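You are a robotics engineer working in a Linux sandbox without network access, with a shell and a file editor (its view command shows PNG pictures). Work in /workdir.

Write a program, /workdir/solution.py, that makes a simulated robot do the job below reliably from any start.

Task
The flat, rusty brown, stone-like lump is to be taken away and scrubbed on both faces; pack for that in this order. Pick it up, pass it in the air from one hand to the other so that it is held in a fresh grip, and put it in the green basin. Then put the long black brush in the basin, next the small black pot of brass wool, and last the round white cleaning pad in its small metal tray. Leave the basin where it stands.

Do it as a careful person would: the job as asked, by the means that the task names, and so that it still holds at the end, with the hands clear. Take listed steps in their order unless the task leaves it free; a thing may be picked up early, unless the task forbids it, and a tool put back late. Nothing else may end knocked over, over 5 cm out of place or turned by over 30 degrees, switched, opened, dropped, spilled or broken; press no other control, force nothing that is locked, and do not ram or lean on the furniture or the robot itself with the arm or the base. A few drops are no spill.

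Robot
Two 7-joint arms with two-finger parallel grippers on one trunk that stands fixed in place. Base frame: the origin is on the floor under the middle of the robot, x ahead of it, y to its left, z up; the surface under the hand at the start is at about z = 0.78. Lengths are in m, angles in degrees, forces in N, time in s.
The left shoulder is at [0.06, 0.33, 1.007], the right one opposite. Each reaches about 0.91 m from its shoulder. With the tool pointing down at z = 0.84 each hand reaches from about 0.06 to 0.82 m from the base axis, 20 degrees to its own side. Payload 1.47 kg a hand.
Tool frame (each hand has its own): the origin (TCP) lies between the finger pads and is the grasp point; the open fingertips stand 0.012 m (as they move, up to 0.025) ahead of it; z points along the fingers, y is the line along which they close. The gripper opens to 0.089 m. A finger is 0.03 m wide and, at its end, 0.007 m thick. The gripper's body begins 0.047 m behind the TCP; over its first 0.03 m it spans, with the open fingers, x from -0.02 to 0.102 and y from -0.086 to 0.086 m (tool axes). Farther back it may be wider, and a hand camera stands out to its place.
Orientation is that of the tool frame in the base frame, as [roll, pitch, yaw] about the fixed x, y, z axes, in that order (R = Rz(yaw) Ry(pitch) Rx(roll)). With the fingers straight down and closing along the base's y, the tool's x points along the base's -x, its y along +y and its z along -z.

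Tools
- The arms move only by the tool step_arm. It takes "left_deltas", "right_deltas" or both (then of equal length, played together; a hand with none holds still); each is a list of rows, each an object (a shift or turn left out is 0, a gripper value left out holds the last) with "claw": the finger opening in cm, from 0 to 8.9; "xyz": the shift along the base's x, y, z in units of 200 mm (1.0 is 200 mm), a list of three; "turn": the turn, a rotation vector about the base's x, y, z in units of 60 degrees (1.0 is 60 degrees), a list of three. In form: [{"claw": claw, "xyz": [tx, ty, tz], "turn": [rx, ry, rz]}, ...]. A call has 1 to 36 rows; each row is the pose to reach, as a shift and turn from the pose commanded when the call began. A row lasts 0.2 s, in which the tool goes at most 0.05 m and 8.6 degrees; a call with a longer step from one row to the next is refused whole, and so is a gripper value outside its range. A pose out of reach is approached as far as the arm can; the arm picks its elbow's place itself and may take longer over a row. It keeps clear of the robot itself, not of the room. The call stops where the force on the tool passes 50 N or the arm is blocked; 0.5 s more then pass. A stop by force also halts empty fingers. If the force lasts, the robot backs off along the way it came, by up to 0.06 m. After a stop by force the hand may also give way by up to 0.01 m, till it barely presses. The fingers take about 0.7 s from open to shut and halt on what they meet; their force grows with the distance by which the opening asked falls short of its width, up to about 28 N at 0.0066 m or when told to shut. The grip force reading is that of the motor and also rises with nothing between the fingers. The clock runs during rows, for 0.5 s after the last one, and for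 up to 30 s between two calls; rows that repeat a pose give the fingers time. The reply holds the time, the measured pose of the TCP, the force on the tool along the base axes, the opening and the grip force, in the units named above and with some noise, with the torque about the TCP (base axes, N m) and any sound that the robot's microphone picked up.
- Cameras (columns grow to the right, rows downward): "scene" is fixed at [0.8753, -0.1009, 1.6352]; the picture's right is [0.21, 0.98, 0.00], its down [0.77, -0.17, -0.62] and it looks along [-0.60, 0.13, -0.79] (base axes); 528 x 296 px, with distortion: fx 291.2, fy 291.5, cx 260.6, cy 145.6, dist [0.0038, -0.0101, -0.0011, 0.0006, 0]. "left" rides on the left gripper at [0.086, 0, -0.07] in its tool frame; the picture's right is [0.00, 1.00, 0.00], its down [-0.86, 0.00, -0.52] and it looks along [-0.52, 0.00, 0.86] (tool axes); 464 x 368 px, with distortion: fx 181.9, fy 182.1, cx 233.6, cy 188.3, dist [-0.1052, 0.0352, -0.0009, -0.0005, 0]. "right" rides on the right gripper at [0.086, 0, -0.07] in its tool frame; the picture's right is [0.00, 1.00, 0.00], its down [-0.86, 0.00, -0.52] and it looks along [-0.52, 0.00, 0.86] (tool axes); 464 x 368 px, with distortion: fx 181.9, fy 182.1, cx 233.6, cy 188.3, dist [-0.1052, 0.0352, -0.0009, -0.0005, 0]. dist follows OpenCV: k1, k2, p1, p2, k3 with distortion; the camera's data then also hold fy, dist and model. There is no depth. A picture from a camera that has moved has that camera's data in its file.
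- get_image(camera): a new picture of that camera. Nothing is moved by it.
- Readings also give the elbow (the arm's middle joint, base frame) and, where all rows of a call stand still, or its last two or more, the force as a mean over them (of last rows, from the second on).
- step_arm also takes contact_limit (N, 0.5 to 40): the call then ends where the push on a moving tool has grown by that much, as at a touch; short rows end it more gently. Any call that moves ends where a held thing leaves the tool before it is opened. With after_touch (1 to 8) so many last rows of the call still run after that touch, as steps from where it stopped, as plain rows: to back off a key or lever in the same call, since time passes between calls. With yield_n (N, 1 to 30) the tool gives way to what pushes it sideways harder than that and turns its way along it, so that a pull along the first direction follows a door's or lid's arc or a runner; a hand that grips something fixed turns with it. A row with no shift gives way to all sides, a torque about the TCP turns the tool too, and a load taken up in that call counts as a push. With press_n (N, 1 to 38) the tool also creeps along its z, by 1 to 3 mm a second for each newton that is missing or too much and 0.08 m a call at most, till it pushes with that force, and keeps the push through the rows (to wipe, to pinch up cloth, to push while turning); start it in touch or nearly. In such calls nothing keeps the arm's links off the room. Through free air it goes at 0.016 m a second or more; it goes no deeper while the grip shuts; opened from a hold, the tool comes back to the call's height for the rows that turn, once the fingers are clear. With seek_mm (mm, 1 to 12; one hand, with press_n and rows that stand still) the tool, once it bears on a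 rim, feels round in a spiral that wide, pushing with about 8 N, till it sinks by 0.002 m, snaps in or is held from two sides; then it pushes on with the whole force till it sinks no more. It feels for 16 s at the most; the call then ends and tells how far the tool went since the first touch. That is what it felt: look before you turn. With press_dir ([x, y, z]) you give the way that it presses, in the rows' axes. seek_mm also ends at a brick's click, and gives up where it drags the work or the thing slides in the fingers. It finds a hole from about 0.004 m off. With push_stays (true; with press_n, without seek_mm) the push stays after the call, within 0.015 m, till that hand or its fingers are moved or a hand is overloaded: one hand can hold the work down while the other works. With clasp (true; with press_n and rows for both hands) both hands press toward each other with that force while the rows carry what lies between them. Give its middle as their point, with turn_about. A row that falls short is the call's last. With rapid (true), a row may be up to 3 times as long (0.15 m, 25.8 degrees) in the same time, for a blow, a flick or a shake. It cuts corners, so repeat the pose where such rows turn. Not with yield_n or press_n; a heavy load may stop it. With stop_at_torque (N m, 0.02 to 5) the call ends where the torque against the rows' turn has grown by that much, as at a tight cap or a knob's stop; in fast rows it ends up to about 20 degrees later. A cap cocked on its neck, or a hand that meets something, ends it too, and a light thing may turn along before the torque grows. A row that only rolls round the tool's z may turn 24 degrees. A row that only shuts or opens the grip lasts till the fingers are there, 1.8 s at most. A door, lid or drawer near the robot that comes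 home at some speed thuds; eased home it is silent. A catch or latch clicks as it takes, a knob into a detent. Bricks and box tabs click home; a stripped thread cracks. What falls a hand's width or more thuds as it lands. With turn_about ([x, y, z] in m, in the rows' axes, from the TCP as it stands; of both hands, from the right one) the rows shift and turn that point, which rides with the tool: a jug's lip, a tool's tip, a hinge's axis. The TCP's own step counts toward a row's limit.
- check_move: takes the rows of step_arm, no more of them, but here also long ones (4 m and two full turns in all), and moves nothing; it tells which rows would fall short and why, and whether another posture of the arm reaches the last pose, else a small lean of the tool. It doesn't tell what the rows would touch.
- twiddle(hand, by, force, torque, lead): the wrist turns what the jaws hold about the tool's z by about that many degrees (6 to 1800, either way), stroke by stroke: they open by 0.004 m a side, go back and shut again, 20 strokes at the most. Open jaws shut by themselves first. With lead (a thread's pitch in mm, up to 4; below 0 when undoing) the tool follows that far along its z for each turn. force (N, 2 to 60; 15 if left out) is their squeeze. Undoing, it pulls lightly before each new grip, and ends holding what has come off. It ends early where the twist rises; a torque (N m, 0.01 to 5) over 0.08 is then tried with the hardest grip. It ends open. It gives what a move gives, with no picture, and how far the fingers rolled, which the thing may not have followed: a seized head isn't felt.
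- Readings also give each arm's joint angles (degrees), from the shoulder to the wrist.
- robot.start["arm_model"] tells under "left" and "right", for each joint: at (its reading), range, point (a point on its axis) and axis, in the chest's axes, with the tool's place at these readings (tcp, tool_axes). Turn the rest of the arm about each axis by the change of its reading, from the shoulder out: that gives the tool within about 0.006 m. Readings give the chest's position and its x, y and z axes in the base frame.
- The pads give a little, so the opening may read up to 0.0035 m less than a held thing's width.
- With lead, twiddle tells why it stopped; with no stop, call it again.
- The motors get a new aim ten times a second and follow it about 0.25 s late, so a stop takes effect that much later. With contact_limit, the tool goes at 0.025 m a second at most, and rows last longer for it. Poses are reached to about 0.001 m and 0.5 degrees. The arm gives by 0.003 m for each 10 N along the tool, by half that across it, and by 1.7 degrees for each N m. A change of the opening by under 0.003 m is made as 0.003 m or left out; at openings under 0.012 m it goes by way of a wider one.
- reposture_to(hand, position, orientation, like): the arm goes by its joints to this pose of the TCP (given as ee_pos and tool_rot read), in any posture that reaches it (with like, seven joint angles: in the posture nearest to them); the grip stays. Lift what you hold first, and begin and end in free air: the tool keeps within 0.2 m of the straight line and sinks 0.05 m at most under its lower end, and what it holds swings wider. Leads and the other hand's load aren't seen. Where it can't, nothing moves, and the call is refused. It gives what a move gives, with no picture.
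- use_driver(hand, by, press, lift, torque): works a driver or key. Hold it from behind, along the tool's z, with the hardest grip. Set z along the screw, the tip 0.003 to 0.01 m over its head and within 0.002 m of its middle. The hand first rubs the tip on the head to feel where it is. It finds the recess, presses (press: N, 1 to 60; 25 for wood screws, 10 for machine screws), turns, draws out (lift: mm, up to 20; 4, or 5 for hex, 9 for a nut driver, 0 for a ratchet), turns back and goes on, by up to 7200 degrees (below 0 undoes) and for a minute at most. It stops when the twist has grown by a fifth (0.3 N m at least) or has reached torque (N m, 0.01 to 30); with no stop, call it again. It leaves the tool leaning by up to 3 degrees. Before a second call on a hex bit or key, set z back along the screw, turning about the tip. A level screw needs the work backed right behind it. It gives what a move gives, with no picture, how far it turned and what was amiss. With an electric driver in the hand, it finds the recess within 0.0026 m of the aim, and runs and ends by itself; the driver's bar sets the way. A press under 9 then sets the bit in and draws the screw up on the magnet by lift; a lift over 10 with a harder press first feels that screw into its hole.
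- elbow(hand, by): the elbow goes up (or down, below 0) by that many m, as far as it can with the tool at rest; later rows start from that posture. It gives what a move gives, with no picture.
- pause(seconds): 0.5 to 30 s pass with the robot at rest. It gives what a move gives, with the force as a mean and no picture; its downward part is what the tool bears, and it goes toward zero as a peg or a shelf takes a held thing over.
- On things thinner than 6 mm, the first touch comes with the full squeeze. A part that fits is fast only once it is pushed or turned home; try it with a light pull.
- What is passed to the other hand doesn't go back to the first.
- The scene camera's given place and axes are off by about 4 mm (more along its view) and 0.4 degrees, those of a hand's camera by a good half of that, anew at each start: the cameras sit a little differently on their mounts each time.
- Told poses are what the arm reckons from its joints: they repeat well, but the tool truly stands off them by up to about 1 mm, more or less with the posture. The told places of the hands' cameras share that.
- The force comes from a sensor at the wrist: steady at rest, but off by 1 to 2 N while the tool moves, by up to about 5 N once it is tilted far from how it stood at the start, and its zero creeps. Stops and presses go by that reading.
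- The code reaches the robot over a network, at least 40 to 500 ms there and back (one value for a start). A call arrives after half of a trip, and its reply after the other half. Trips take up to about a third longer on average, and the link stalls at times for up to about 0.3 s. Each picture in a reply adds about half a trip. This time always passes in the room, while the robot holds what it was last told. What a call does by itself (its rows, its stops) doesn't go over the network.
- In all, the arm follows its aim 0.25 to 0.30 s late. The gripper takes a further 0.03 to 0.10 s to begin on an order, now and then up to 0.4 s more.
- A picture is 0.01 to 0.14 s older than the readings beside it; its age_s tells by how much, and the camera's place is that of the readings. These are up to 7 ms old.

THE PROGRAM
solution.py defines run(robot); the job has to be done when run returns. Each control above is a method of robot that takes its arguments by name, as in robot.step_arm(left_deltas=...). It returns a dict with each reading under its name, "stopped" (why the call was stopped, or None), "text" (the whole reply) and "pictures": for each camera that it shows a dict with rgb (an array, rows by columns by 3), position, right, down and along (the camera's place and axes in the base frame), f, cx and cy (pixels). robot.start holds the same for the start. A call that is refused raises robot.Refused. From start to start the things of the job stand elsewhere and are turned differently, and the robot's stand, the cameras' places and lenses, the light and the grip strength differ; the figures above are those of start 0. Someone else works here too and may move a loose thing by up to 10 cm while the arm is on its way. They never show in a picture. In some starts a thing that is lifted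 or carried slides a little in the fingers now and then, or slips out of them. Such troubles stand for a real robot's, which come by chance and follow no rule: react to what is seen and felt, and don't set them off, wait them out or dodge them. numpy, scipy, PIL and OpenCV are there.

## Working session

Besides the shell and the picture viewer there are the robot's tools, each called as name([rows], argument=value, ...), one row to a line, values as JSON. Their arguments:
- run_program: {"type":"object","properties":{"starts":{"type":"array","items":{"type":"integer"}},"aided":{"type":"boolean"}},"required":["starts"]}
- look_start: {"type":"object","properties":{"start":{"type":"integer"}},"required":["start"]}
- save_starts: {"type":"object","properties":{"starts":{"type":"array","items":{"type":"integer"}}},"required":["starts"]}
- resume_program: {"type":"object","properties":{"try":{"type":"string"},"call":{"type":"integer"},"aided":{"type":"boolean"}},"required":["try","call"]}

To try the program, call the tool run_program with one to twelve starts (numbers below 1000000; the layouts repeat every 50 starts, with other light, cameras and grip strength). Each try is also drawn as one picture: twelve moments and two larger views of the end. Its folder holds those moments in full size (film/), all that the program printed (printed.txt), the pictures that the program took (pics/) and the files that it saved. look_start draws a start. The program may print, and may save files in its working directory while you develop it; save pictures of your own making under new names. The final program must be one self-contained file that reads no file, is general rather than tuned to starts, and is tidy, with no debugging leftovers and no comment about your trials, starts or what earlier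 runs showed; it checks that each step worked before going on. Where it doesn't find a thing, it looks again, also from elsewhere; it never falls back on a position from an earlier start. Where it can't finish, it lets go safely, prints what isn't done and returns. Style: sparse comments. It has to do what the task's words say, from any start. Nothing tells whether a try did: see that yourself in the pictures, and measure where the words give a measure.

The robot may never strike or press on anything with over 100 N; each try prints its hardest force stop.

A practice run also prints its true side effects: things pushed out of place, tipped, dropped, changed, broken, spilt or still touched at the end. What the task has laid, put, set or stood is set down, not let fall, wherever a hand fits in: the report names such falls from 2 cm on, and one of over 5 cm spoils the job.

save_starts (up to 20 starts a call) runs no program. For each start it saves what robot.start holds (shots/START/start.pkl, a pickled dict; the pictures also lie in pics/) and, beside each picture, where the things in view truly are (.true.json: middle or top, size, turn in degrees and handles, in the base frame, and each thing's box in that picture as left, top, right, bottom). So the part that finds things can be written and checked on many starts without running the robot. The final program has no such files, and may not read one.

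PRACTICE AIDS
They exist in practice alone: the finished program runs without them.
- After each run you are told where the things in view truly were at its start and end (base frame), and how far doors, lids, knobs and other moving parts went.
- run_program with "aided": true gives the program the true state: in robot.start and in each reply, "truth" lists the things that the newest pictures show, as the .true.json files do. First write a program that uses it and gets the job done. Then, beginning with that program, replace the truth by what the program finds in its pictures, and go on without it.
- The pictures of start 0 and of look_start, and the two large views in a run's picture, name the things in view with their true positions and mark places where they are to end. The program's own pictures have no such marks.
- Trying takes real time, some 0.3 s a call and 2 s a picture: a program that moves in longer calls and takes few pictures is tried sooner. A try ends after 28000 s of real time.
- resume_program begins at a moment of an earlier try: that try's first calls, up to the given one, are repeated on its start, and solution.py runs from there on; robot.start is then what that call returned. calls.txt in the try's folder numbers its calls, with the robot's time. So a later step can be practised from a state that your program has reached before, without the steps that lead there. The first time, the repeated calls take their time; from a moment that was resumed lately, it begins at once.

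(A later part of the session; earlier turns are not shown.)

```bash
cd /workdir/dev; cat p4_job.py
```

```text
# ---------------------------------------------------------------- the job

@dataclass
class Grip:
    hand: Hand
    find: Find
    hold: Hold
    lean: float
    pose: np.ndarray
    out: np.ndarray
    aside: np.ndarray = None

    @property
    def entry(self):
        """Where the last stretch of the way down begins."""
        return shifted(self.pose, self.out + ENTRY)

    @property
    def hover(self):
        return self.hand.within_reach(raised(backed(shifted(self.pose, self.out), 0.1), SAFE_HEIGHT))

    def likeness(self, other):
        """1 where the fingertips come down on the same spots, 2 where hand and lean are the same as well."""
        turn = abs(wrap(2 * (self.hold.yaw - other.hold.yaw))) / 2
        same_spots = np.linalg.norm(self.hold.xy - other.hold.xy) < 0.01 and turn < 25
        return same_spots * (1 + (self.hand is other.hand and abs(self.lean - other.lean) < 10))


@dataclass
class Place:
    xy: np.ndarray
    pose: np.ndarray
    room: float


class Job:
    VIEWPOINTS = [0.66, 0.06], [0.42, -0.2], [0.8, 0.15], [0.5, 0.1], [0.65, -0.22], [0.35, 0.3]
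    LEANS = 0, -8, 8, -15, 15, -20, -25, *range(20, 61, 5)

    def __init__(self, robot):
        self.robot, self.reading = robot, robot.start
        self.left, self.right = Hand(self, "left"), Hand(self, "right")
        self.scene_tint, self.scene_offset = View(robot.start["pictures"]["scene"]).tint, np.zeros(3)
        self.basin = self.basin_in_scene = None
        self.contents = np.zeros(self.floor([0, 0]).xy.shape[:2], bool)
        self.passed = False
        self.missed = []
        self.to_do = [Lump(), Brush(), Pot(), Pad()]

    def work(self):
        self.right.unfold()
        self.left.unfold()
        self.locate_basin()
        while self.to_do:
            self.pack(self.to_do[0])
            self.to_do.pop(0)
        self.left.park()
        self.right.park()

    def pack(self, thing):
        self.missed, last_seen, before = [], None, self.contents
        for _ in range(8):
            hand = last_seen is not None and self.pick(thing, self.sightings_near(thing, last_seen))
            if not hand and thing.fell_at is not None and self.passed:
                self.study_basin(self.use(self.left))
                if self.basin_gained(thing, before):
                    return
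            hand = hand or self.pick(thing, self.sightings(thing))
            if not hand:
                raise Failure(f"the {thing.name} could not be " + ("picked up" if self.missed else "found in reach"))
            try:
                last_seen = self.deliver(hand)
                if level_at(last_seen, self.basin) == FLOOR:
                    if self.basin_gained(thing, before):
                        return
                    thing.fell_at = last_seen
            except Dropped as slip:
                print(f"{slip}; fetching it again")
                last_seen = thing.fell_at = slip.where
                for hand in (self.right, self.left):
                    hand.rise()
                    hand.open_to(OPEN)
                stood = self.basin
                if isinstance(thing, Lump) and (self.passed or self.follow_basin()):
                    self.restore_basin(self.use(self.left), stood)
        raise Failure(f"the {thing.name} would not stay in the hand")

    def deliver(self, hand):
        """Takes the load as far as this grip allows, and returns where it was left."""
        load = hand.load
        if not load.thing.bears(load.lean):
            return self.slide_clear(hand)
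        if load.aside is not None:
            hand.move(shifted(hand.pose, load.aside + 0.0015 * UP), touch=load.thing.touch)
        hand.rise()
        if isinstance(load.thing, Lump) and hand is self.right:
            return self.put_in_basin(self.left) if self.pass_over(load.thing) else self.put_back(hand)
        if abs(load.lean) > 30 or abs(load.lean) > 15 and self.plan_in_basin(hand).room < 0.003:
            return self.bring_nearer(hand)
        return self.put_in_basin(hand)

    def give_up(self):
        """Sets down what is still held and takes the hands away."""
        for hand in (self.left, self.right):
            try:
                if hand.load:
                    self.put_back(hand)
                else:
                    hand.open_to(hand.width + RELEASE)
                hand.park()
            except (Failure, self.robot.Refused) as failure:
                print(f"While clearing up, {failure}.")

    def use(self, hand):
        (self.right if hand is self.left else self.left).park()
        return hand

    # -- looking

    def floor(self, basin):
        return Grid(basin, 0.13, 0.002)

    def scene(self):
        picture = self.robot.get_image(camera="scene")["pictures"]["scene"]
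        return View(picture, self.scene_offset, self.scene_tint, basin=self.basin)

    def survey(self, xy, hand=None):
        """A view from high up, with the camera looking down on this place."""
        hand = self.use(hand or (self.left if xy[1] > -0.05 else self.right))
        yaw = hand.facing(np.asarray(xy))
        pose = make_pose([*xy, TABLE + 0.34], yaw, 22 * heading(yaw))
        hand.travel(shifted(pose, -axes_of(pose) @ CAMERA))
        if not hand.load:
            hand.open_to(OPEN)
        return hand.beyond_load(hand.look_down())

    def locate_basin(self):
        for xy in (None, [0.4, 0.12], [0.45, -0.15]):
            find = find_basin(self.survey(xy) if xy else self.scene(), np.array([0.45, 0.0]), 0.35)
            if find.score > 0.3:
                self.basin = self.basin_in_scene = find.xy
                self.study_basin(self.use(self.left))
                if not xy and np.linalg.norm(self.basin - find.xy) < 0.045:
                    self.scene_offset[:2] = self.basin - find.xy
                    self.basin_in_scene = self.basin
                return
        raise Failure("the green basin is not in sight")

    def follow_basin(self):
        """Whether the scene camera shows that the basin has been moved; if so, its new place is taken."""
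        find = find_basin(self.scene(), self.basin, 0.2)
        moved = find.score > 0.3 and np.linalg.norm(find.xy - [self.basin, self.basin_in_scene], axis=1).min() > 0.015
        if moved:
            self.basin = self.basin_in_scene = find.xy
        return moved

    def study_basin(self, hand, yaw=None):
        """Looks into the basin from above, for its place and for what lies in it."""
        yaw = hand.facing(self.basin) if yaw is None else yaw
        lean = hand.load.lean * heading(yaw) if hand.load else (0, 0)
        height = max(TABLE + 0.24, hand.safe_height())
        for _ in range(3):
            hand.travel(make_pose([*(self.basin - 0.02 * heading(yaw)), height], yaw, lean))
            view, former = hand.look_down(), self.basin
            if hand.load:
                hand.load.thing.review(hand.load, view, hand.pose)
            view = hand.beyond_load(view)
            find = find_basin(view, former, 0.13)
            if find.score > 0.3:
                self.basin = find.xy
            else:
                self.follow_basin()
            if np.linalg.norm(self.basin - former) < 0.03:
                floor = self.floor(self.basin)
                taken, seen = mapped(view, floor, not_basin(view))
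                self.contents = np.where(seen, taken, self.contents) & (floor.radii(0.13) < 0.115)
                return
        raise Failure("the green basin could not be made out")

    def basin_gained(self, thing, before):
        """Whether enough of the basin's floor has come to be covered for the thing to lie there."""
        added = self.contents & ~ndimage.binary_dilation(before, iterations=2)
        return added.sum() * self.floor(self.basin).cell ** 2 > 0.3 * thing.area

    def sightings_near(self, thing, xy):
        """Likely places round this one, seen from above it and then from beyond the basin's rim."""
        for viewpoint in (xy, self.basin + 0.29 * heading(bearing(xy - self.basin))):
            view = self.survey(viewpoint)
            for least, half in ((thing.sure, 0.2), (0.3, 0.12)):
                yield from ((find, view) for find in thing.search(view, xy, half, least))

    def sightings(self, thing):
        """Places where the thing may be, likeliest first, from one viewpoint after the other."""
        viewpoints = (None, *self.VIEWPOINTS) if thing.plain_from_afar else (*self.VIEWPOINTS, None)
        for least in (thing.sure, 0.3):
            for xy in viewpoints:
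                view = self.survey(xy) if xy else self.scene()
                yield from ((find, view) for find in thing.search(view, np.array([0.58, -0.05]), 0.45, least))

    def recognise(self, thing, view, near, half, least):
        finds = thing.search(view, near, half, least)
        return max(finds, key=lambda find: find.score - 2 * np.linalg.norm(find.xy - near), default=None)

    # -- picking

    def hands_for(self, thing):
        if not isinstance(thing, Lump):
            return [(self.left, 0.0), (self.right, 0.25)]
        return [(self.left, 0.0), (self.right, 4.0)] if self.passed else [(self.right, 0.0)]

    def grip_at(self, thing, hand, find, hold, lean):
        """The grip with the fingertips low beside the thing, leaning about the line along which they close."""
        facing = hand.facing(find.xy)
        pose = make_pose([0, 0, 0], facing + wrap(hold.yaw - facing), lean * heading(hold.yaw))
        tip = tip_reach(thing.width)
        anchor = placed(np.array([-0.015 * np.clip(lean / 45, -1, 1), 0, tip]), pose)
        lowest = placed(box([-0.015, 0.015], [0], [tip]), pose)[:, 2].min()
        height = level_at(find.xy, self.basin) + thing.tip_height(find)
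        pose = shifted(pose, [*(hold.xy - anchor[:2]), height - lowest])
        return Grip(hand, find, hold, lean, pose, hand.way_out(pose, thing.opening))

    def plan_grip(self, thing, find, view, present=None):
        """The grip that is within reach, keeps clear of the basin and leaves the fingers most room."""
        level = level_at(find.xy, self.basin)
        grid = Grid(find.xy, 0.16, 0.002)
        body, roughly = thing.body(find, level), thing.body(find, level, 0.004)
        taken, seen = clutter(view.without([roughly]), grid)
        ground, wired = Ground(grid, taken & seen), Ground(grid, wires(view, grid, roughly))
        shape, tips = gripper_points(thing.opening), np.vstack([tip_points(thing.opening), tip_points(thing.width)])
        options = []
        for hand, hand_cost in self.hands_for(thing):
            for hold in thing.holds(find):
                twist = abs(wrap(hold.yaw - hand.facing(find.xy)))
                cost = hand_cost + hold.cost + twist / 900 + 2 * ramp(twist, 95, 165)
                if present:
                    cost += 0.15 * ramp(abs(wrap(hold.yaw - present.hold.yaw)), 0, 20)
                    cost += 0.5 * (hand is not present.hand)
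                for lean in self.LEANS:
                    dragging = 0 if thing.bears(lean) else 1.5 if level == TABLE else 6
                    options.append((cost + 0.4 * (lean != 0) + abs(lean) / 30 + dragging, hand, hold, lean))
        best, least = None, 4.0 if level == FLOOR and self.passed else 12.0
        for cost, *choice in sorted(options, key=lambda option: option[0]):
            if cost >= least:
                break
            grip = self.grip_at(thing, choice[0], find, *choice[1:])
            if not grip.hand.reaches(grip.pose):
                continue
            points = placed(shape, grip.pose)
            cost += 1.5 * ramp(ground.clearance(points), 0.008, -0.012)
            way_in = points + np.multiply.outer(np.linspace(0, 1, 4), grip.out + ENTRY)[:, None]
            cost += 12 * ramp(basin_gap(way_in, self.basin, level == FLOOR).min(), 0.005, -0.015)
            cost += 20 * np.linalg.norm(grip.out) + 200 * abs(grip.out @ axes_of(grip.pose)[:, 1])
            cost += 3 * ramp(np.linalg.norm(points[:, :2] - grip.hand.shoulder[:2], axis=1).min(), 0.11, 0.07)
            cost += 2 * ramp(wired.clearance(placed(tips, grip.pose)), 0.002, 0) if present else 0
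            cost += sum((0, 0.7, 0.9)[grip.likeness(miss)] for miss in self.missed)
            if cost < least:
                best, least = grip, cost
        if best and level == TABLE and wired.clearance(body) < 0.005:
            best.aside = self.plan_escape(best, thing, ground, wired)
        return best

    def plan_escape(self, grip, thing, ground, wired):
        """The shift that draws a thing out from under a wire before it is lifted."""
        body, tips = thing.body(grip.find, TABLE), placed(tip_points(thing.width), grip.pose)

        def wish(shift):
            on_the_way = wired.clearance(tips + np.outer(np.linspace(0.1, 1, 10), shift)[:, None]).min()
            return 3 * ramp(wired.clearance(body + shift), 0.012, -0.002) + ramp(on_the_way, 0.002, -0.002)

        return self.plan_slide(grip.hand, grip.pose, body, thing.width, ground, (0.01, 0.02, 0.03), wish)

    def plan_slide(self, hand, pose, body, width, ground, lengths, wish):
        """The shift along the bench that best fits the wish and keeps the hand and its load clear of the rest."""
        shape = np.vstack([body, placed(gripper_points(min(OPEN, width + RELEASE)), pose)])

        def cost(shift):
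            points = shape + np.multiply.outer([0.5, 1.0], shift)[:, None]
            return (4 * ramp(ground.clearance(points).min(), 0.01, -0.03) + wish(shift) + 8 * np.linalg.norm(shift)
                    + 10 * ramp(basin_gap(points, self.basin, False).min(), 0.01, -0.02)
                    + 10 * (not hand.reaches(shifted(pose, shift))))

        return min(at_height(np.vstack([circle(length) for length in lengths]), 0), key=cost)

    def pick(self, thing, sightings):
        """Tries one sighting after the other; returns the hand that has the thing."""
        for find, view in sightings:
            grip = self.look_closely(thing, self.plan_grip(thing, find, view))
            while grip:
                if self.close_on(thing, grip):
                    return grip.hand
                self.missed.append(grip)
                if len(self.missed) > 15:
                    raise Failure(f"the {thing.name} could not be picked up")
                grip = self.look_closely(thing, grip)
                if not grip:
                    return self.pick(thing, chain(self.sightings_near(thing, self.missed[-1].find.xy), sightings))
        return None

    def look_closely(self, thing, grip):
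        """Hovers over a grip, and plans it anew until the picture from there bears it out."""
        for _ in range(4):
            if not grip:
                break
            hand, former = self.use(grip.hand), grip.find
            hand.travel(grip.hover)
            view = hand.look_down()
            find = self.recognise(thing, view, former.xy, 0.14, thing.sure)
            grip = find and self.plan_grip(thing, find, view, grip)
            if grip and grip.hand is hand and np.linalg.norm(find.xy - former.xy) < 0.03:
                break
        return grip

    def close_on(self, thing, grip):
        hand = self.use(grip.hand)
        hand.rise()
        hand.open_to(thing.opening)
        hand.go(grip.hover)
        if not hand.move(grip.entry, touch=5):
            return False
        find = self.recognise(thing, hand.look_down(), grip.find.xy, 0.04, 0.3)
        hold = find and min((h for h in thing.holds(find) if h.cost == grip.hold.cost), key=grip.hold.distance,
                            default=None)
        if not hold or grip.hold.distance(hold) > 0.009:
            return False
        pose = self.grip_at(thing, hand, find, hold, grip.lean).pose
        pose[5] = grip.pose[5] + wrap(pose[5] - grip.pose[5])
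        hand.go(shifted(pose, 0.75 * (grip.out + ENTRY)))
        hand.move(pose, touch=4)
        if hand.pose[2] < pose[2] + 0.003:
            down = hand.pose
            if hold.nudge is not None:
                hand.move(shifted(down, [*hold.nudge, 0]))
            if thing.fits(hand.squeeze()):
                level = level_at(find.xy, self.basin)
                body = in_tool(thing.body(find, level), down)
                hand.load = Load(thing, hand.width, body, find, level, down, grip.aside)
                return True
        hand.open_to(thing.opening)
        return False

    # -- passing the lump

    def taking_pose(self, lump, centre, axes, giver):
        """The pose with a finger on either face of the lump, from the side away from the giver's camera."""
        normal = axes[:, 2] * np.sign(-axes[:, 2] @ axes_of(giver)[:, 2])
        across = axes_of(giver)[:, 0]
        along = across - (across @ normal) * normal
        along /= np.linalg.norm(along)
        point = centre + (0.008 - tip_reach(lump.height)) * along
        return pose_of(point, np.column_stack([np.cross(normal, along), normal, along]))

    def lift_over_rim(self, goal):
        """How far the lump has to go up for the hand that takes it to come in clear of the basin's rim."""
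        points = np.vstack([placed(gripper_points(0.046), backed(goal, way)) for way in np.linspace(0, 0.14, 8)])
        over = np.linalg.norm(points[:, :2] - self.basin, axis=1) < RIM_RADIUS + 0.01
        room = points[over, 2].min(initial=np.inf) - RIM_TOP
        return UP * (0.025 - room if room < 0.008 else 0)

    def pass_over(self, lump):
        """The right hand offers the lump by its edges, and the left takes it by its faces."""
        giver, taker = self.right, self.left
        load = giver.load
        centre, axes = lump.frame(load.find, load.level)
        centre, axes = in_tool(centre, load.pose), axes_of(load.pose).T @ axes
        meeting = np.maximum(self.basin + [-0.02, -0.32], [0.3, -0.28])
        giver.travel(make_pose([*meeting, TABLE + 0.17], PASSING, (load.lean - 15) * heading(PASSING)))
        frame = self.take_over(lump, (placed(centre, giver.pose), axes_of(giver.pose) @ axes))
        if not frame:
            taker.park()
            return False
        body = in_tool(lump.corners(*frame), taker.pose)
        spare = self.laying_pose(body, meeting + 0.03 * heading(PASSING), TABLE)
        taker.load = Load(lump, taker.width, body, load.find, TABLE, spare, by_faces=True)
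        giver.open_to(OPEN)
        giver.go(backed(giver.pose, 0.06))
        taker.check_load()
        self.passed = True
        giver.park()
        return True

    def take_over(self, lump, frame):
        """Closes the left hand on the lump. Returns how the lump sits, or None if it hangs too crookedly."""
        giver, taker = self.right, self.left
        goal = self.taking_pose(lump, *frame, giver.pose)
        taker.open_to(0.046)
        taker.travel(make_pose(backed(goal, 0.16)[:3] + 0.04 * UP, goal[5]))
        taker.go(backed(goal, 0.16))
        for _ in range(4):
            taker.go(backed(goal, 0.075))
            giver.check_load()
            views = [giver.look(), taker.look(finger_hulls(giver.pose, giver.width, 0.001))]
            *frame, agreement = lump.fit_held(views, *frame, axes_of(giver.pose))
            goal = self.taking_pose(lump, *frame, giver.pose)
            toward_fingertips = axes_of(goal)[:, 2] @ axes_of(giver.pose)[:, 2]
            if agreement < 0.7 or toward_fingertips > 0.2 or axes_of(goal)[2, 2] > 0.3:
                break
            lift = self.lift_over_rim(goal)
            if lift.any():
                giver.go(shifted(giver.pose, lift))
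                frame[0], goal = frame[0] + lift, shifted(goal, lift)
                continue
            taker.go(backed(goal, 0.07))
            giver.check_load()
            if taker.move(goal, touch=3) and 0.02 < taker.squeeze() < 0.029:
                return frame
            taker.open_to(0.046)
        giver.check_load()
        taker.go(backed(taker.pose, 0.06))
        return None

    def laying_pose(self, body, xy, level):
        """The pose that rests the low edge of the lump, held by its faces, so that it comes to lie at xy."""
        pose = make_pose([0, 0, 0], PASSING + 90, 48 * heading(PASSING))
        points = placed(body, pose)
        foot = points[points[:, 2].argmin()]
        middle, way = points.mean(axis=0) - foot, heading(PASSING)
        aside = middle[:2] - (middle[:2] @ way) * way
        return shifted(pose, at_height(xy + 0.85 * np.hypot(middle[:2] @ way, middle[2]) * way - aside, level) - foot)

    # -- putting down

    def plan_place(self, hand, ground, places, wish, margin):
        """The place and pose that best fit the wish and leave the load and the hand this margin all round."""
        load, level = hand.load, level_at(places.mean(axis=0), self.basin)
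        inner = (load.body + load.body.mean(axis=0)) / 2
        shape = np.vstack([load.body, inner, gripper_points(min(OPEN, load.width + RELEASE))])
        facing = hand.facing(places.mean(axis=0))
        best, least = None, np.inf
        for yaw in facing + np.arange(-150, 151, 10):
            turn = yaw - load.pose[5]
            pose = make_pose([0, 0, 0], yaw, spin(turn) @ load.pose[3:5])
            body, tips = placed(load.body, pose), placed(finger_points(load.width), pose)
            shift = at_height(places - body[:, :2].mean(axis=0), level - min(body[:, 2].min(), tips[:, 2].min()))
            points = placed(shape, pose) + shift[:, None]
            gap = basin_gap(points, self.basin, level == FLOOR).min(axis=-1)
            room = np.minimum(ground.clearance(points), gap)
            cost = 12 * ramp(room, margin, -0.03) + 12 * ramp(gap, 0, -0.03) + wish(load.find.angle + turn)
            cost += 2 * ramp(abs(yaw - facing), 100, 165)
            wrist = shift - WRIST * axes_of(pose)[:, 2] - hand.shoulder
            cost += 3 * ramp(np.linalg.norm(wrist[:, :2], axis=1), 0.22, 0.1)
            for k in np.argsort(cost):
                if cost[k] >= least:
                    break
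                if hand.reaches(shifted(pose, shift[k])):
                    best, least = Place(places[k], shifted(pose, shift[k]), room[k]), cost[k]
        if not best:
            raise Failure(f"there is no place for the {load.thing.name} within reach")
        return best

    def plan_in_basin(self, hand):
        """The spots keep room for what is still to come, so the last thing may go anywhere."""
        thing = hand.load.thing
        if hand.load.by_faces:
            return Place(self.basin + thing.spot, self.laying_pose(hand.load.body, self.basin + thing.spot, FLOOR), 1)
        places = Grid([0, 0], 0.076, 0.004).xy.reshape(-1, 2)
        places = self.basin + places[np.linalg.norm(places, axis=1) < 0.077]
        cost = np.linalg.norm(places - self.basin - thing.spot, axis=1) / (0.04 if self.to_do[1:] else 0.2)

        def wish(angle):
            return cost if thing.spot_angle is None else cost + abs(wrap(2 * (angle - thing.spot_angle))) / 60

        return self.plan_place(hand, BasinFloor(self.floor(self.basin), self.contents), places, wish, 0.009)

    def set_down(self, hand, pose, leeway):
        """Lowers the load till it touches and lets go, unless it touches higher up than the leeway allows."""
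        touch, way = hand.load.thing.touch, hand.load.way_down(pose)
        hand.travel(raised(way[0], hand.safe_height()))
        way = [shifted(way[0], 0.045 * UP), *way[:-1], shifted(pose, -0.012 * UP)]
        touched = not all(hand.move(stage, touch if stage is way[-1] else touch + 1) for stage in way)
        if touched and hand.pose[2] < pose[2] + leeway:
            hand.let_go()
        hand.rise()
        return hand.load is None

    def put_in_basin(self, hand):
        """Carries the load low and straight to its place; looks into the basin again if it finds no rest there."""
        for leeway in (0.018, 0.025, 0.04, 0.04):
            place = self.plan_in_basin(hand)
            hand.travel(raised(place.pose, hand.safe_height()))
            if not self.follow_basin() and self.set_down(hand, place.pose, leeway):
                self.restore_basin(hand, self.basin)
                return place.xy
            if not hand.load.by_faces:
                self.study_basin(hand, place.pose[5])
        raise Failure(f"the {hand.load.thing.name} could not be set down in the basin")

    def restore_basin(self, hand, stood):
        """Looks into the basin, and draws it back by its wall if it has been pushed from where it stood."""
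        self.study_basin(hand)
        for _ in range(3):
            back = stood - self.basin
            if np.linalg.norm(back) < 0.012:
                return
            print(f"the basin was pushed {100 * np.linalg.norm(back):.1f} cm aside; drawing it back")
            way, facing = heading(bearing(back)), hand.facing(self.basin)
            start = make_pose([*(self.basin + 0.095 * way), FLOOR + 0.065],
                              facing + np.clip(wrap(bearing(-back) - facing), -150, 150))
            slack = basin_gap(placed(tip_points(0.02), start), self.basin, True).min()
            hand.open_to(0.02)
            hand.travel(raised(start, SAFE_HEIGHT))
            if hand.move(start, touch=5):
                hand.move(shifted(start, [*(back + slack * way), 0]), touch=25)
                self.basin = self.basin + hand.pose[:2] - start[:2] - slack * way
                hand.go(shifted(hand.pose, [*(-0.015 * way), 0]))
            self.study_basin(hand)

    def put_back(self, hand):
        load = hand.load
        if not self.set_down(hand, shifted(load.pose, hand.way_out(load.pose, OPEN)), 0.12):
            raise Failure(f"the {load.thing.name} could not be put back")
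        return load.find.xy

    def bring_nearer(self, hand):
        """Lays a thing that only a steeply leaning hand could reach on a free part of the bench."""
        for k, middle in enumerate(([0.42, -0.22], [0.42, -0.22], [0.62, -0.05])):
            grid = Grid(middle, 0.32, 0.002)
            taken, seen = clutter(self.survey(middle, hand) if k else self.scene(), grid)
            places = Grid(middle, 0.14, 0.01).xy.reshape(-1, 2)
            place = self.plan_place(hand, Ground(grid, taken | ~seen), places,
                                    lambda _: 5 * np.linalg.norm(places - middle, axis=1), 0.02)
            if place.room > 0.003 and self.set_down(hand, place.pose, 0.012):
                return place.xy
        raise Failure(f"there is no free place to take the {hand.load.thing.name} in a better grip")

    def slide_clear(self, hand):
        """Draws the lump, which a steeply leaning hand can't carry, along the bench away from the basin."""
        load, start = hand.load, hand.pose
        grid = Grid(load.find.xy, 0.25, 0.002)
        taken, seen = clutter(self.scene().without([placed(load.body * 1.2, start), *arm_hulls(start)]), grid)
        shift = self.plan_slide(hand, start, placed(load.body, start), load.width, Ground(grid, taken & seen),
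                                (0.05, 0.075, 0.1),
                                lambda by: 3 * ramp(np.linalg.norm(load.find.xy + by[:2] - self.basin), 0.27, 0.18))
        hand.move(shifted(start, shift), touch=20)
        where = load.find.xy + hand.pose[:2] - start[:2]
        hand.let_go()
        hand.rise()
        return where


def run(robot):
    job = Job(robot)
    try:
        job.work()
        print("All four things are in the basin.")
    except (Failure, robot.Refused) as failure:
        print(f"Stopped: {failure}. Left undone: {', '.join(thing.name for thing in job.to_do) or 'nothing'}.")
        job.give_up()
```

```bash
cd /workdir/dev; cat p1_core.py p3_motion.py
```

```text
"""Pack the lump (passed from hand to hand), the brush, the wool pot and the pad into the basin."""
from contextlib import suppress
from copy import copy
from dataclasses import dataclass
from itertools import chain

import cv2
import numpy as np
from scipy import ndimage, optimize
from scipy.spatial.transform import Rotation

TABLE, BENCH_EDGE = 0.78, 0.17
FLOOR = TABLE + 0.004
WALL = FLOOR + np.array([0, 0.012, 0.026, 0.097]), np.array([0.107, 0.115, 0.123, 0.143])
OUTSIDE = TABLE + np.array([0, 0.03, 0.07, 0.085]), np.array([0.115, 0.128, 0.14, 0.158])
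RIM_RADIUS, RIM_TOP = 0.158, TABLE + 0.107
SAFE_HEIGHT = TABLE + 0.155
OPEN, RELEASE = 0.089, 0.008
PASSING = -90.0
CAMERA, WRIST = np.array([0.086, 0.0, -0.07]), 0.269
UP = np.array([0.0, 0.0, 1.0])
ENTRY = 0.04 * UP


# ---------------------------------------------------------------- geometry

def heading(degrees):
    a = np.radians(degrees)
    return np.array([np.cos(a), np.sin(a)])


def bearing(vector):
    return np.degrees(np.arctan2(vector[1], vector[0]))


def wrap(degrees):
    return (degrees + 180) % 360 - 180


def spin(degrees):
    c, s = heading(degrees)
    return np.array([[c, -s], [s, c]])


def about(axis, degrees):
    x, y, z = axis
    cross = np.array([[0, -z, y], [z, 0, -x], [-y, x, 0]])
    c, s = heading(degrees)
    return np.eye(3) + s * cross + (1 - c) * cross @ cross


def at_height(xy, z):
    xy = np.asarray(xy, float)
    return np.concatenate([xy, np.full(xy.shape[:-1] + (1,), z)], axis=-1)


def make_pose(point, yaw=0.0, lean=(0.0, 0.0)):
    """A pose is x, y, z, the way that the fingers lean from straight down (degrees along x and y), and a yaw."""
    return np.array([*point, *lean, yaw], float)


def axes_of(pose):
    c, s = heading(pose[5])
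    upright = np.array([[c, s, 0], [s, -c, 0], [0, 0, -1]])
    tilt = np.hypot(pose[3], pose[4])
    return about([pose[4] / tilt, -pose[3] / tilt, 0], tilt) @ upright if tilt > 1e-9 else upright


def pose_of(point, axes, near_yaw=0.0):
    lean = heading(bearing(axes[:, 2])) * np.degrees(np.arccos(np.clip(-axes[2, 2], -1, 1)))
    untilted = axes_of(make_pose(point, 0, lean)) @ np.diag([1, -1, -1])
    yaw = bearing(untilted.T @ axes[:, 0])
    return make_pose(point, near_yaw + wrap(yaw - near_yaw), lean)


def shifted(pose, by):
    return np.r_[pose[:3] + by, pose[3:]]


def raised(pose, z):
    return np.r_[pose[:2], z, pose[3:]]


def backed(pose, distance):
    return shifted(pose, -distance * axes_of(pose)[:, 2])


def tip_reach(opening):
    """How far the fingertips stand ahead of the TCP; the fingers swing on links."""
    swing = 0.795 * opening / OPEN - 0.155
    return 0.012 + 0.0547 * (np.sqrt(1 - swing ** 2) - 0.768)


def box(xs, ys, zs):
    return np.stack(np.meshgrid(xs, ys, zs, indexing="ij"), -1).reshape(-1, 3)


def circle(radius, count=24):
    return radius * heading(np.arange(count) * 360 / count).T


def prism(outline, bottom, top):
    return np.vstack([at_height(outline, bottom), at_height(outline, top)])


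def both_sides(points):
    return np.vstack([points, points * [1, -1, 1]])


def tip_points(opening):
    half, tip = opening / 2, tip_reach(opening)
    pads = box(np.linspace(-0.015, 0.015, 7), half + np.array([0, 0.004, 0.008]), [tip])
    return both_sides(np.vstack([pads, box([-0.005, 0, 0.005], [half + 0.0135], [tip - 0.008])]))


def finger_points(opening):
    half, tip = opening / 2, tip_reach(opening)
    shanks = box(np.linspace(-0.015, 0.015, 4), half + np.array([0.006, 0.014]), [tip - 0.012, tip - 0.035])
    return np.vstack([tip_points(opening), both_sides(shanks)])


def body_points(opening):
    half, tip = opening / 2, tip_reach(opening)
    return np.vstack([
        both_sides(np.vstack([box([-0.01, 0.01], [half + 0.03], [tip - 0.058]),
                              box([-0.01, 0.01], [0.056 + 0.7 * half], [-0.04 - 0.6 * half])])),
        box([-0.022, 0.022], np.linspace(-0.054, 0.054, 5), [-0.047]),
        box([-0.03, 0.03], np.linspace(-0.054, 0.054, 5), [-0.09]),
        box([-0.037, 0.037], np.linspace(-0.048, 0.048, 5), [-0.14]),
        box([-0.042, -0.058], [-0.02, 0, 0.02], [-0.08, -0.095, -0.11, -0.124]),
        box([0.072, 0.087, 0.104], [-0.016, 0.016], [-0.066, -0.085, -0.1]),
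        *[at_height(circle(radius, 12), -back) for back, radius in ((0.17, 0.044), (0.21, 0.046), (0.25, 0.05))]])


def gripper_points(opening):
    return np.vstack([finger_points(opening), body_points(opening)])


def placed(points, pose):
    return points @ axes_of(pose).T + pose[:3]


def in_tool(points, pose):
    return (points - pose[:3]) @ axes_of(pose)


def rim_of(basin):
    return at_height(basin + circle(RIM_RADIUS), RIM_TOP)


def level_at(xy, basin):
    return FLOOR if basin is not None and np.linalg.norm(xy - basin) < WALL[1][2] else TABLE


def basin_gap(points, basin, inside):
    """How far each point keeps from the basin, for a hand that is inside or outside of it."""
    r, z = np.linalg.norm(points[..., :2] - basin, axis=-1), points[..., 2]
    return np.maximum(0.9 * (np.interp(z, *WALL) - r if inside else r - np.interp(z, *OUTSIDE)), z - RIM_TOP)


def way_out(shape, pose, basin):
    """The shift that takes a shape out from under the basin's rim, which overhangs the bench."""
    if level_at(pose[:2], basin) == FLOOR:
        return np.zeros(3)
    points, outward = placed(shape, pose), bearing(pose[:2] - basin)
    along, across = ((points[points[:, 2] < RIM_TOP, :2] - basin) @ spin(outward)).T
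    overlap = np.sqrt(np.maximum((RIM_RADIUS + 0.005) ** 2 - across ** 2, 0)) - along
    return np.r_[overlap.max(initial=0) * heading(outward), 0]


# ---------------------------------------------------------------- pictures

class View:
    """A picture with its camera. Colours are kept as log brightness, redness and blueness against the bench's."""

    def __init__(self, picture, offset=(0, 0, 0), tint=None, hidden=(), basin=None):
        self.position = np.asarray(picture["position"]) + offset
        self.axes = np.array([picture["right"], picture["down"], picture["along"]], float)
        self.focal = np.array([picture["f"], picture.get("fy", picture["f"])])
        self.centre = np.array([picture["cx"], picture["cy"]])
        self.lens = np.asarray(picture.get("dist", np.zeros(5)), float)
        self.rgb = np.asarray(picture["rgb"], np.float32)
        self.clear = np.ones(self.rgb.shape[:2], np.float32)
        for part in hidden:
            self.clear[self.cover(part)] = 0
        self.tint = self.bench_tint() if tint is None else tint
        self.basin, self.in_basin = basin, np.zeros(self.clear.shape, bool)
        if basin is not None:
            self.in_basin = self.cover(np.vstack([rim_of(basin), at_height(basin + circle(WALL[1][0]), TABLE)]))

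    def without(self, bodies):
        """This view, with what these convex bodies cover left out."""
        view = copy(self)
        for body in bodies:
            view.clear = view.clear * ~self.cover(body)
        return view

    def toward(self, xy):
        """This view, with what the basin hides left out unless the place is in it."""
        return self.without([rim_of(self.basin)] if self.basin is not None and self.level(xy) == TABLE else [])

    def level(self, xy):
        return level_at(xy, self.basin)

    def project(self, points):
        local = (np.asarray(points) - self.position) @ self.axes.T
        depth = np.maximum(local[..., 2], 1e-3)
        x, y = local[..., 0] / depth, local[..., 1] / depth
        k1, k2, p1, p2, k3 = self.lens
        r2 = np.minimum(x * x + y * y, 4)
        gain = 1 + r2 * (k1 + r2 * (k2 + r2 * k3))
        bent = np.stack([x * gain + 2 * p1 * x * y + p2 * (r2 + 2 * x * x),
                         y * gain + p1 * (r2 + 2 * y * y) + 2 * p2 * x * y], -1)
        return np.clip(bent * self.focal + self.centre, -3000, 3000)

    def sample(self, image, points):
        pixels = self.project(points).astype(np.float32)
        shape = pixels.shape[:-1]
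        pixels = pixels.reshape(shape[0], -1, 2)
        values = cv2.remap(image, pixels, None, cv2.INTER_LINEAR)
        return values.reshape(shape + image.shape[2:])

    def tones(self, rgb):
        red, green, blue = np.moveaxis(np.log(rgb + 12), -1, 0)
        return green, red - green - self.tint[0], blue - green - self.tint[1]

    def smooth_tones(self):
        return self.tones(cv2.GaussianBlur(self.rgb, (0, 0), 0.8))

    def colours(self, points):
        """Brightness, redness, blueness, and whether the point is in sight."""
        return *self.tones(self.sample(self.rgb, points)), self.sample(self.clear, points) > 0.99

    def visible_colours(self, points):
        *tones, seen = self.colours(points)
        return [np.ma.array(tone, mask=~seen) for tone in tones]

    def cover(self, points):
        """The pixels that a convex body covers."""
        hull = cv2.convexHull(self.project(points).round().astype(np.int32))
        return cv2.fillConvexPoly(np.zeros(self.rgb.shape[:2], np.uint8), hull, 1) > 0

    def bench_tint(self):
        self.tint = np.zeros(2)
        bright, red, blue, seen = self.colours(at_height(Grid([0.55, 0.0], 0.4, 0.005).xy, TABLE))
        pairs = np.stack([red, blue], -1)[seen & (bright > 4.3) & (bright < 5.45)]
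        tint = np.array([0.0, -0.16])
        for radius in (0.2, 0.12, 0.08, 0.05, 0.05):
            close = pairs[np.linalg.norm(pairs - tint, axis=1) < radius]
            if len(close) > 50:
                tint = np.median(close, axis=0)
        return tint


class Grid:
    """A square of cells on a level plane; rows run along x, columns along y."""

    def __init__(self, centre, half, cell):
        self.cell = cell
        steps = np.arange(-round(half / cell), round(half / cell) + 1) * cell
        self.xy = np.asarray(centre)[:2] + np.stack(np.meshgrid(steps, steps, indexing="ij"), -1)

    def radii(self, reach):
        return np.linalg.norm(Grid([0, 0], reach, self.cell).xy, axis=-1)

    def mean(self, image, outer, inner=-1.0):
        """Mean of the image over a disc or ring round each cell."""
        r = self.radii(outer + self.cell)
        kernel = np.clip(np.minimum(outer - r, r - inner) / self.cell + 0.5, 0, 1).astype(np.float32)
        return cv2.filter2D(image.astype(np.float32), -1, kernel / kernel.sum())

    def read(self, image, xy):
        index = np.moveaxis((np.asarray(xy) - self.xy[0, 0]) / self.cell, -1, 0)
        return ndimage.map_coordinates(image, index, order=1, mode="nearest")

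    def peaks(self, score, apart, least, most=5):
        score, found = score.copy(), []
        while len(found) < most and score.max() > least:
            index = np.unravel_index(score.argmax(), score.shape)
            found.append((float(score[index]), index))
            score[np.linalg.norm(self.xy - self.xy[index], axis=-1) < apart] = least
        return found


def ramp(value, zero, one):
    return np.clip((value - zero) / (one - zero), 0, 1)


def finger_hulls(pose, opening, margin):
    half, tip, side = opening / 2, tip_reach(opening), 0.015 + margin
    finger = box([-side, side], [half - margin, half + 0.008 + margin], [tip + margin])
    finger = np.vstack([finger, box([-side, side], [half - margin, half + 0.014 + margin], [tip - 0.04])])
    return [placed(part, pose) for part in (finger, finger * [1, -1, 1])]


def arm_hulls(pose):
    """Bodies that enclose the gripper and the wrist."""
    return [placed(gripper_points(OPEN) * 1.1, pose), placed(prism(circle(0.08), -0.4, -0.2), pose)]


def own_hand(pose, opening):
    """The parts of the gripper that cover its own camera's picture."""
    half, tip = opening / 2, tip_reach(opening)
    link = np.vstack([box([-0.019, 0.019], [half + 0.002, half + 0.022], [tip - 0.032]),
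                      box([-0.019, 0.019], [0.0, 0.06 + 0.7 * half], [-0.05, -0.07])])
    palm = box([-0.03, 0.03], np.linspace(-0.06, 0.06, 5), [-0.044, -0.08])
    return finger_hulls(pose, opening, 0.002) + [placed(part, pose) for part in (link, link * [1, -1, 1], palm)]


class Mount:
    """Learns where a hand's camera truly sits, in the tool frame, from the edges of the empty fingers."""

    OFFSETS = box(*[np.linspace(-0.0064, 0.0064, 17)] * 3)
    BLUR_BIAS = np.array([0.00085, 0.0, -0.0006])

    def __init__(self):
        self.fit = -200 * np.sum(self.OFFSETS ** 2, axis=1)

    def learn(self, view, pose, opening):
        inner, tip, side = opening / 2 + 0.0008, tip_reach(opening), 0.015
        along, across = tip - np.linspace(0.004, 0.032, 10), np.linspace(-0.011, 0.011, 10)
        edges = [(box(across, [inner], [tip]), [0, -1, 0]), (box([-side], [inner], along), [0, -1, 0]),
                 (box([side], inner + np.linspace(0.001, 0.004, 5), [tip]), [0, 0, 1])]
        points = both_sides(np.vstack([edge for edge, _ in edges])) - self.OFFSETS[:, None]
        outward = both_sides(np.vstack([np.tile(way, (len(edge), 1)) for edge, way in edges])) * 0.0008
        grey = cv2.GaussianBlur(view.rgb.mean(axis=2), (0, 0), 0.7)
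        far_in, near_in, near_out, far_out = (view.sample(grey, placed(points + k * outward, pose))
                                              for k in (-4, -1, 1, 4))
        self.fit += np.mean((near_out - near_in) / (np.abs(far_out - far_in) + 30), axis=1)

    def offset(self):
        weights = np.exp((self.fit - self.fit.max()) / (0.03 * np.ptp(self.fit)))
        return weights @ self.OFFSETS / weights.sum() - self.BLUR_BIAS


# ---------------------------------------------------------------- moving

class Failure(Exception):
    """A step that could not be done."""


class Dropped(Failure):
    """The held thing has left the fingers."""

    def __init__(self, message, where):
        super().__init__(message)
        self.where = where


@dataclass
class Load:
    """What a hand holds: its body in the tool frame, where it lay, and a pose that would set it down again."""
    thing: Thing
    width: float
    body: np.ndarray
    find: Find
    level: float
    pose: np.ndarray
    aside: np.ndarray = None
    by_faces: bool = False
    swing: float = 0.0

    @property
    def lean(self):
        return round(self.pose[3:5] @ heading(self.pose[5]))

    def way_down(self, pose):
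        """Poses that lead to this one, round the far end of the load if that has swung down."""
        way = heading(pose[5])
        length = ((placed(self.body, pose) - pose[:3])[:, :2] @ way).max()
        arc = [heading(swing) for swing in np.arange(self.swing, 10, -15)]
        return [shifted(pose, [*(length * (1 - c) * way), length * s + 0.004]) for c, s in arc] + [pose]


def eased(count):
    """Shares of the way for rows that start and stop softly, none longer than 1 / count."""
    rows = np.arange(1, int(np.ceil(count)) + 4)
    steps = np.minimum(np.minimum(rows / 2, (rows[::-1] - 0.5) / 2.5), 1)
    return np.r_[np.cumsum(steps) / steps.sum(), 1]


class Hand:
    FOLDED, STRETCHED = 0.13, 0.635

    def __init__(self, job, side):
        self.job, self.side = job, side
        self.outward = 1 if side == "left" else -1
        self.shoulder = np.array([0.06, 0.33 * self.outward, 1.007])
        self.yaw = 0.0
        self.load = None
        first = View(job.reading["pictures"][side], hidden=own_hand(self.pose, self.width))
        self.tint = first.tint
        self.mount = Mount()
        self.mount.learn(first, self.pose, self.width)

    @property
    def pose(self):
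        reading = self.job.reading
        axes = Rotation.from_euler("xyz", reading[self.side + "_tool_rot"], degrees=True).as_matrix()
        return pose_of(reading[self.side + "_ee_pos"], axes, self.yaw)

    @property
    def width(self):
        return self.job.reading[self.side + "_gripper_width"]

    def facing(self, xy):
        return bearing(xy[:2] - self.shoulder[:2])

    def stretch(self, pose):
        """Distance from the shoulder to the wrist joint."""
        along = axes_of(pose)[:, 2]
        arm = pose[:3] - WRIST * along - self.shoulder
        return np.hypot(np.linalg.norm(arm - (arm @ along) * along) - 0.076, arm @ along)

    def reaches(self, pose):
        return self.FOLDED <= self.stretch(pose) <= self.STRETCHED

    def within_reach(self, pose):
        outward = np.r_[heading(self.facing(pose)), 0] * (0.005 if self.stretch(pose) < self.FOLDED else -0.005)
        nearby = (shifted(pose, k * outward) for k in range(60))
        return next((option for option in nearby if self.reaches(option)), pose)

    def rows(self, poses):
        start = self.pose
        turns = Rotation.from_matrix([axes_of(pose) @ axes_of(start).T for pose in poses]).as_rotvec(degrees=True)
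        return [{"xyz": ((pose[:3] - start[:3]) / 0.2).tolist(), "turn": (turn / 60).tolist()}
                for pose, turn in zip(poses, turns)]

    def step(self, rows, **options):
        self.job.reading = self.job.robot.step_arm(**{self.side + "_deltas": rows}, **options)
        return self.job.reading["stopped"]

    def glide(self, goal, touch):
        change = goal - self.pose
        way = np.linalg.norm(change[:3])
        stride, swing = (0.025, 5.0) if self.load else (0.04, 6.0)
        if touch:
            stride, swing = 0.003 if way < 0.06 else 0.005, 2.0
        count = max(way / stride, (np.hypot(change[3], change[4]) + abs(change[5])) / swing)
        parts = max(1, int(np.ceil(count / 28)))
        for left in range(parts, 0, -1):
            start = self.pose
            poses = start + np.outer(eased(count / parts), (goal - start) / left)
            stopped = self.step(self.rows(poses), **({"contact_limit": touch} if touch else {}))
            self.yaw = start[5] + (poses[-1][5] - start[5]) / (2 if stopped else 1)
            self.check_load()
            if stopped:
                return stopped
        return None

    def move(self, goal, touch=None):
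        """Goes straight to a pose. Returns whether it got there without meeting anything."""
        for elbow in (0.05, -0.05, -0.05, 0.1, 0.05):
            stopped = self.glide(goal, touch) or ""
            if "near the robot" in stopped:
                with suppress(self.job.robot.Refused):
                    self.job.reading = self.job.robot.elbow(hand=self.side, by=elbow)
            elif "left the tool" not in stopped:
                return not stopped
        return False

    def go(self, goal):
        """A move through free air."""
        if not self.move(goal) or np.linalg.norm(self.pose[:3] - goal[:3]) > 0.02:
            raise Failure(f"the {self.side} hand could not get to {np.round(goal[:3], 2).tolist()}")

    def safe_height(self):
        return SAFE_HEIGHT + (self.load.thing.headroom if self.load else 0)

    def way_out(self, pose, opening):
        shape = gripper_points(opening)
        return way_out(np.vstack([shape, self.load.body]) if self.load else shape, pose, self.job.basin)

    def rise(self):
        """Goes up clear of the things around, then on to above the basin's rim."""
        start = self.pose
        if start[2] < RIM_TOP:
            out = self.way_out(start, self.width)
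            if out.any() or start[2] < TABLE + 0.05 and not self.reaches(raised(start, self.safe_height())):
                self.go(shifted(start, out + ENTRY))
        if self.pose[2] < self.safe_height() - 0.005:
            self.go(self.within_reach(raised(self.pose, self.safe_height())))

    def travel(self, goal):
        self.rise()
        self.go(self.within_reach(goal))

    def check_load(self):
        if self.load and self.job.reading[self.side + "_gripper_force"] < 8:
            self.squeeze()
        if self.load and self.width < 0.4 * self.load.width:
            name, self.load = self.load.thing.name, None
            raise Dropped(f"the {name} slipped from the {self.side} hand", self.pose[:2])

    def open_to(self, opening):
        self.load = None
        if abs(self.width - opening) > 0.0015:
            self.step([{"claw": round(100 * min(opening, OPEN), 2)}])

    def squeeze(self):
        self.step([{"claw": 0}])
        self.step([{}])
        return self.width

    def let_go(self):
        if self.load.by_faces:
            self.slip_out()
            self.go(backed(self.pose, 0.03))
        else:
            self.open_to(self.width + RELEASE)

    def slip_out(self):
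        """Opens the leaning jaws while the lower fingertip glides back along the floor from under the load."""
        start, axes = self.pose, axes_of(self.pose)
        lower = -np.sign(axes[2, 1])
        openings = np.linspace(self.width, 0.08, 18)
        tips = np.array([axes @ [0, lower * opening / 2, tip_reach(opening)] for opening in openings])
        back = np.r_[-0.06 * heading(bearing(start[3:5])), 0]
        path = np.outer(np.linspace(0, 1, len(openings)) ** 1.3, back) - (tips - tips[0])
        rows = self.rows([shifted(start, shift) for shift in path])
        self.load = None
        self.step([{**row, "claw": round(100 * opening, 2)} for row, opening in zip(rows[1:], openings[1:])])

    def look(self, hidden=(), basin=None):
        picture = self.job.robot.get_image(camera=self.side)["pictures"][self.side]
        if not self.load:
            self.mount.learn(View(picture, tint=self.tint), self.pose, self.width)
        hidden = [*own_hand(self.pose, self.width), *hidden]
        return View(picture, axes_of(self.pose) @ self.mount.offset(), self.tint, hidden, basin)

    def look_down(self):
        return self.look(basin=self.job.basin)

    def beyond_load(self, view):
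        return view.without([placed(self.load.body * 1.25, self.pose)] if self.load else [])

    def park(self):
        point = np.array([0.32, 0.47 * self.outward, 1.1])
        if np.linalg.norm(self.pose[:3] - point) > 0.02:
            self.travel(make_pose(point, self.facing(point)))

    def unfold(self):
        """Takes a posture with the elbow up and every joint near the middle of its range."""
        for point in ([0.32, 0.47, 1.1], [0.4, 0.28, 1.1], [0.45, 0.4, 1.15]):
            point = np.array(point) * [1, self.outward, 1]
            yaw = self.facing(point)
            try:
                self.job.reading = self.job.robot.reposture_to(
                    hand=self.side, position=point.tolist(), orientation=[180.0, 0.0, float(yaw)],
                    like=[float(-self.outward * yaw), -30.0, 0.0, 125.0, 0.0, 85.0, 0.0])
            except self.job.robot.Refused:
                continue
            self.yaw = yaw
            return
        raise Failure(f"the {self.side} arm could not take its working posture")
```

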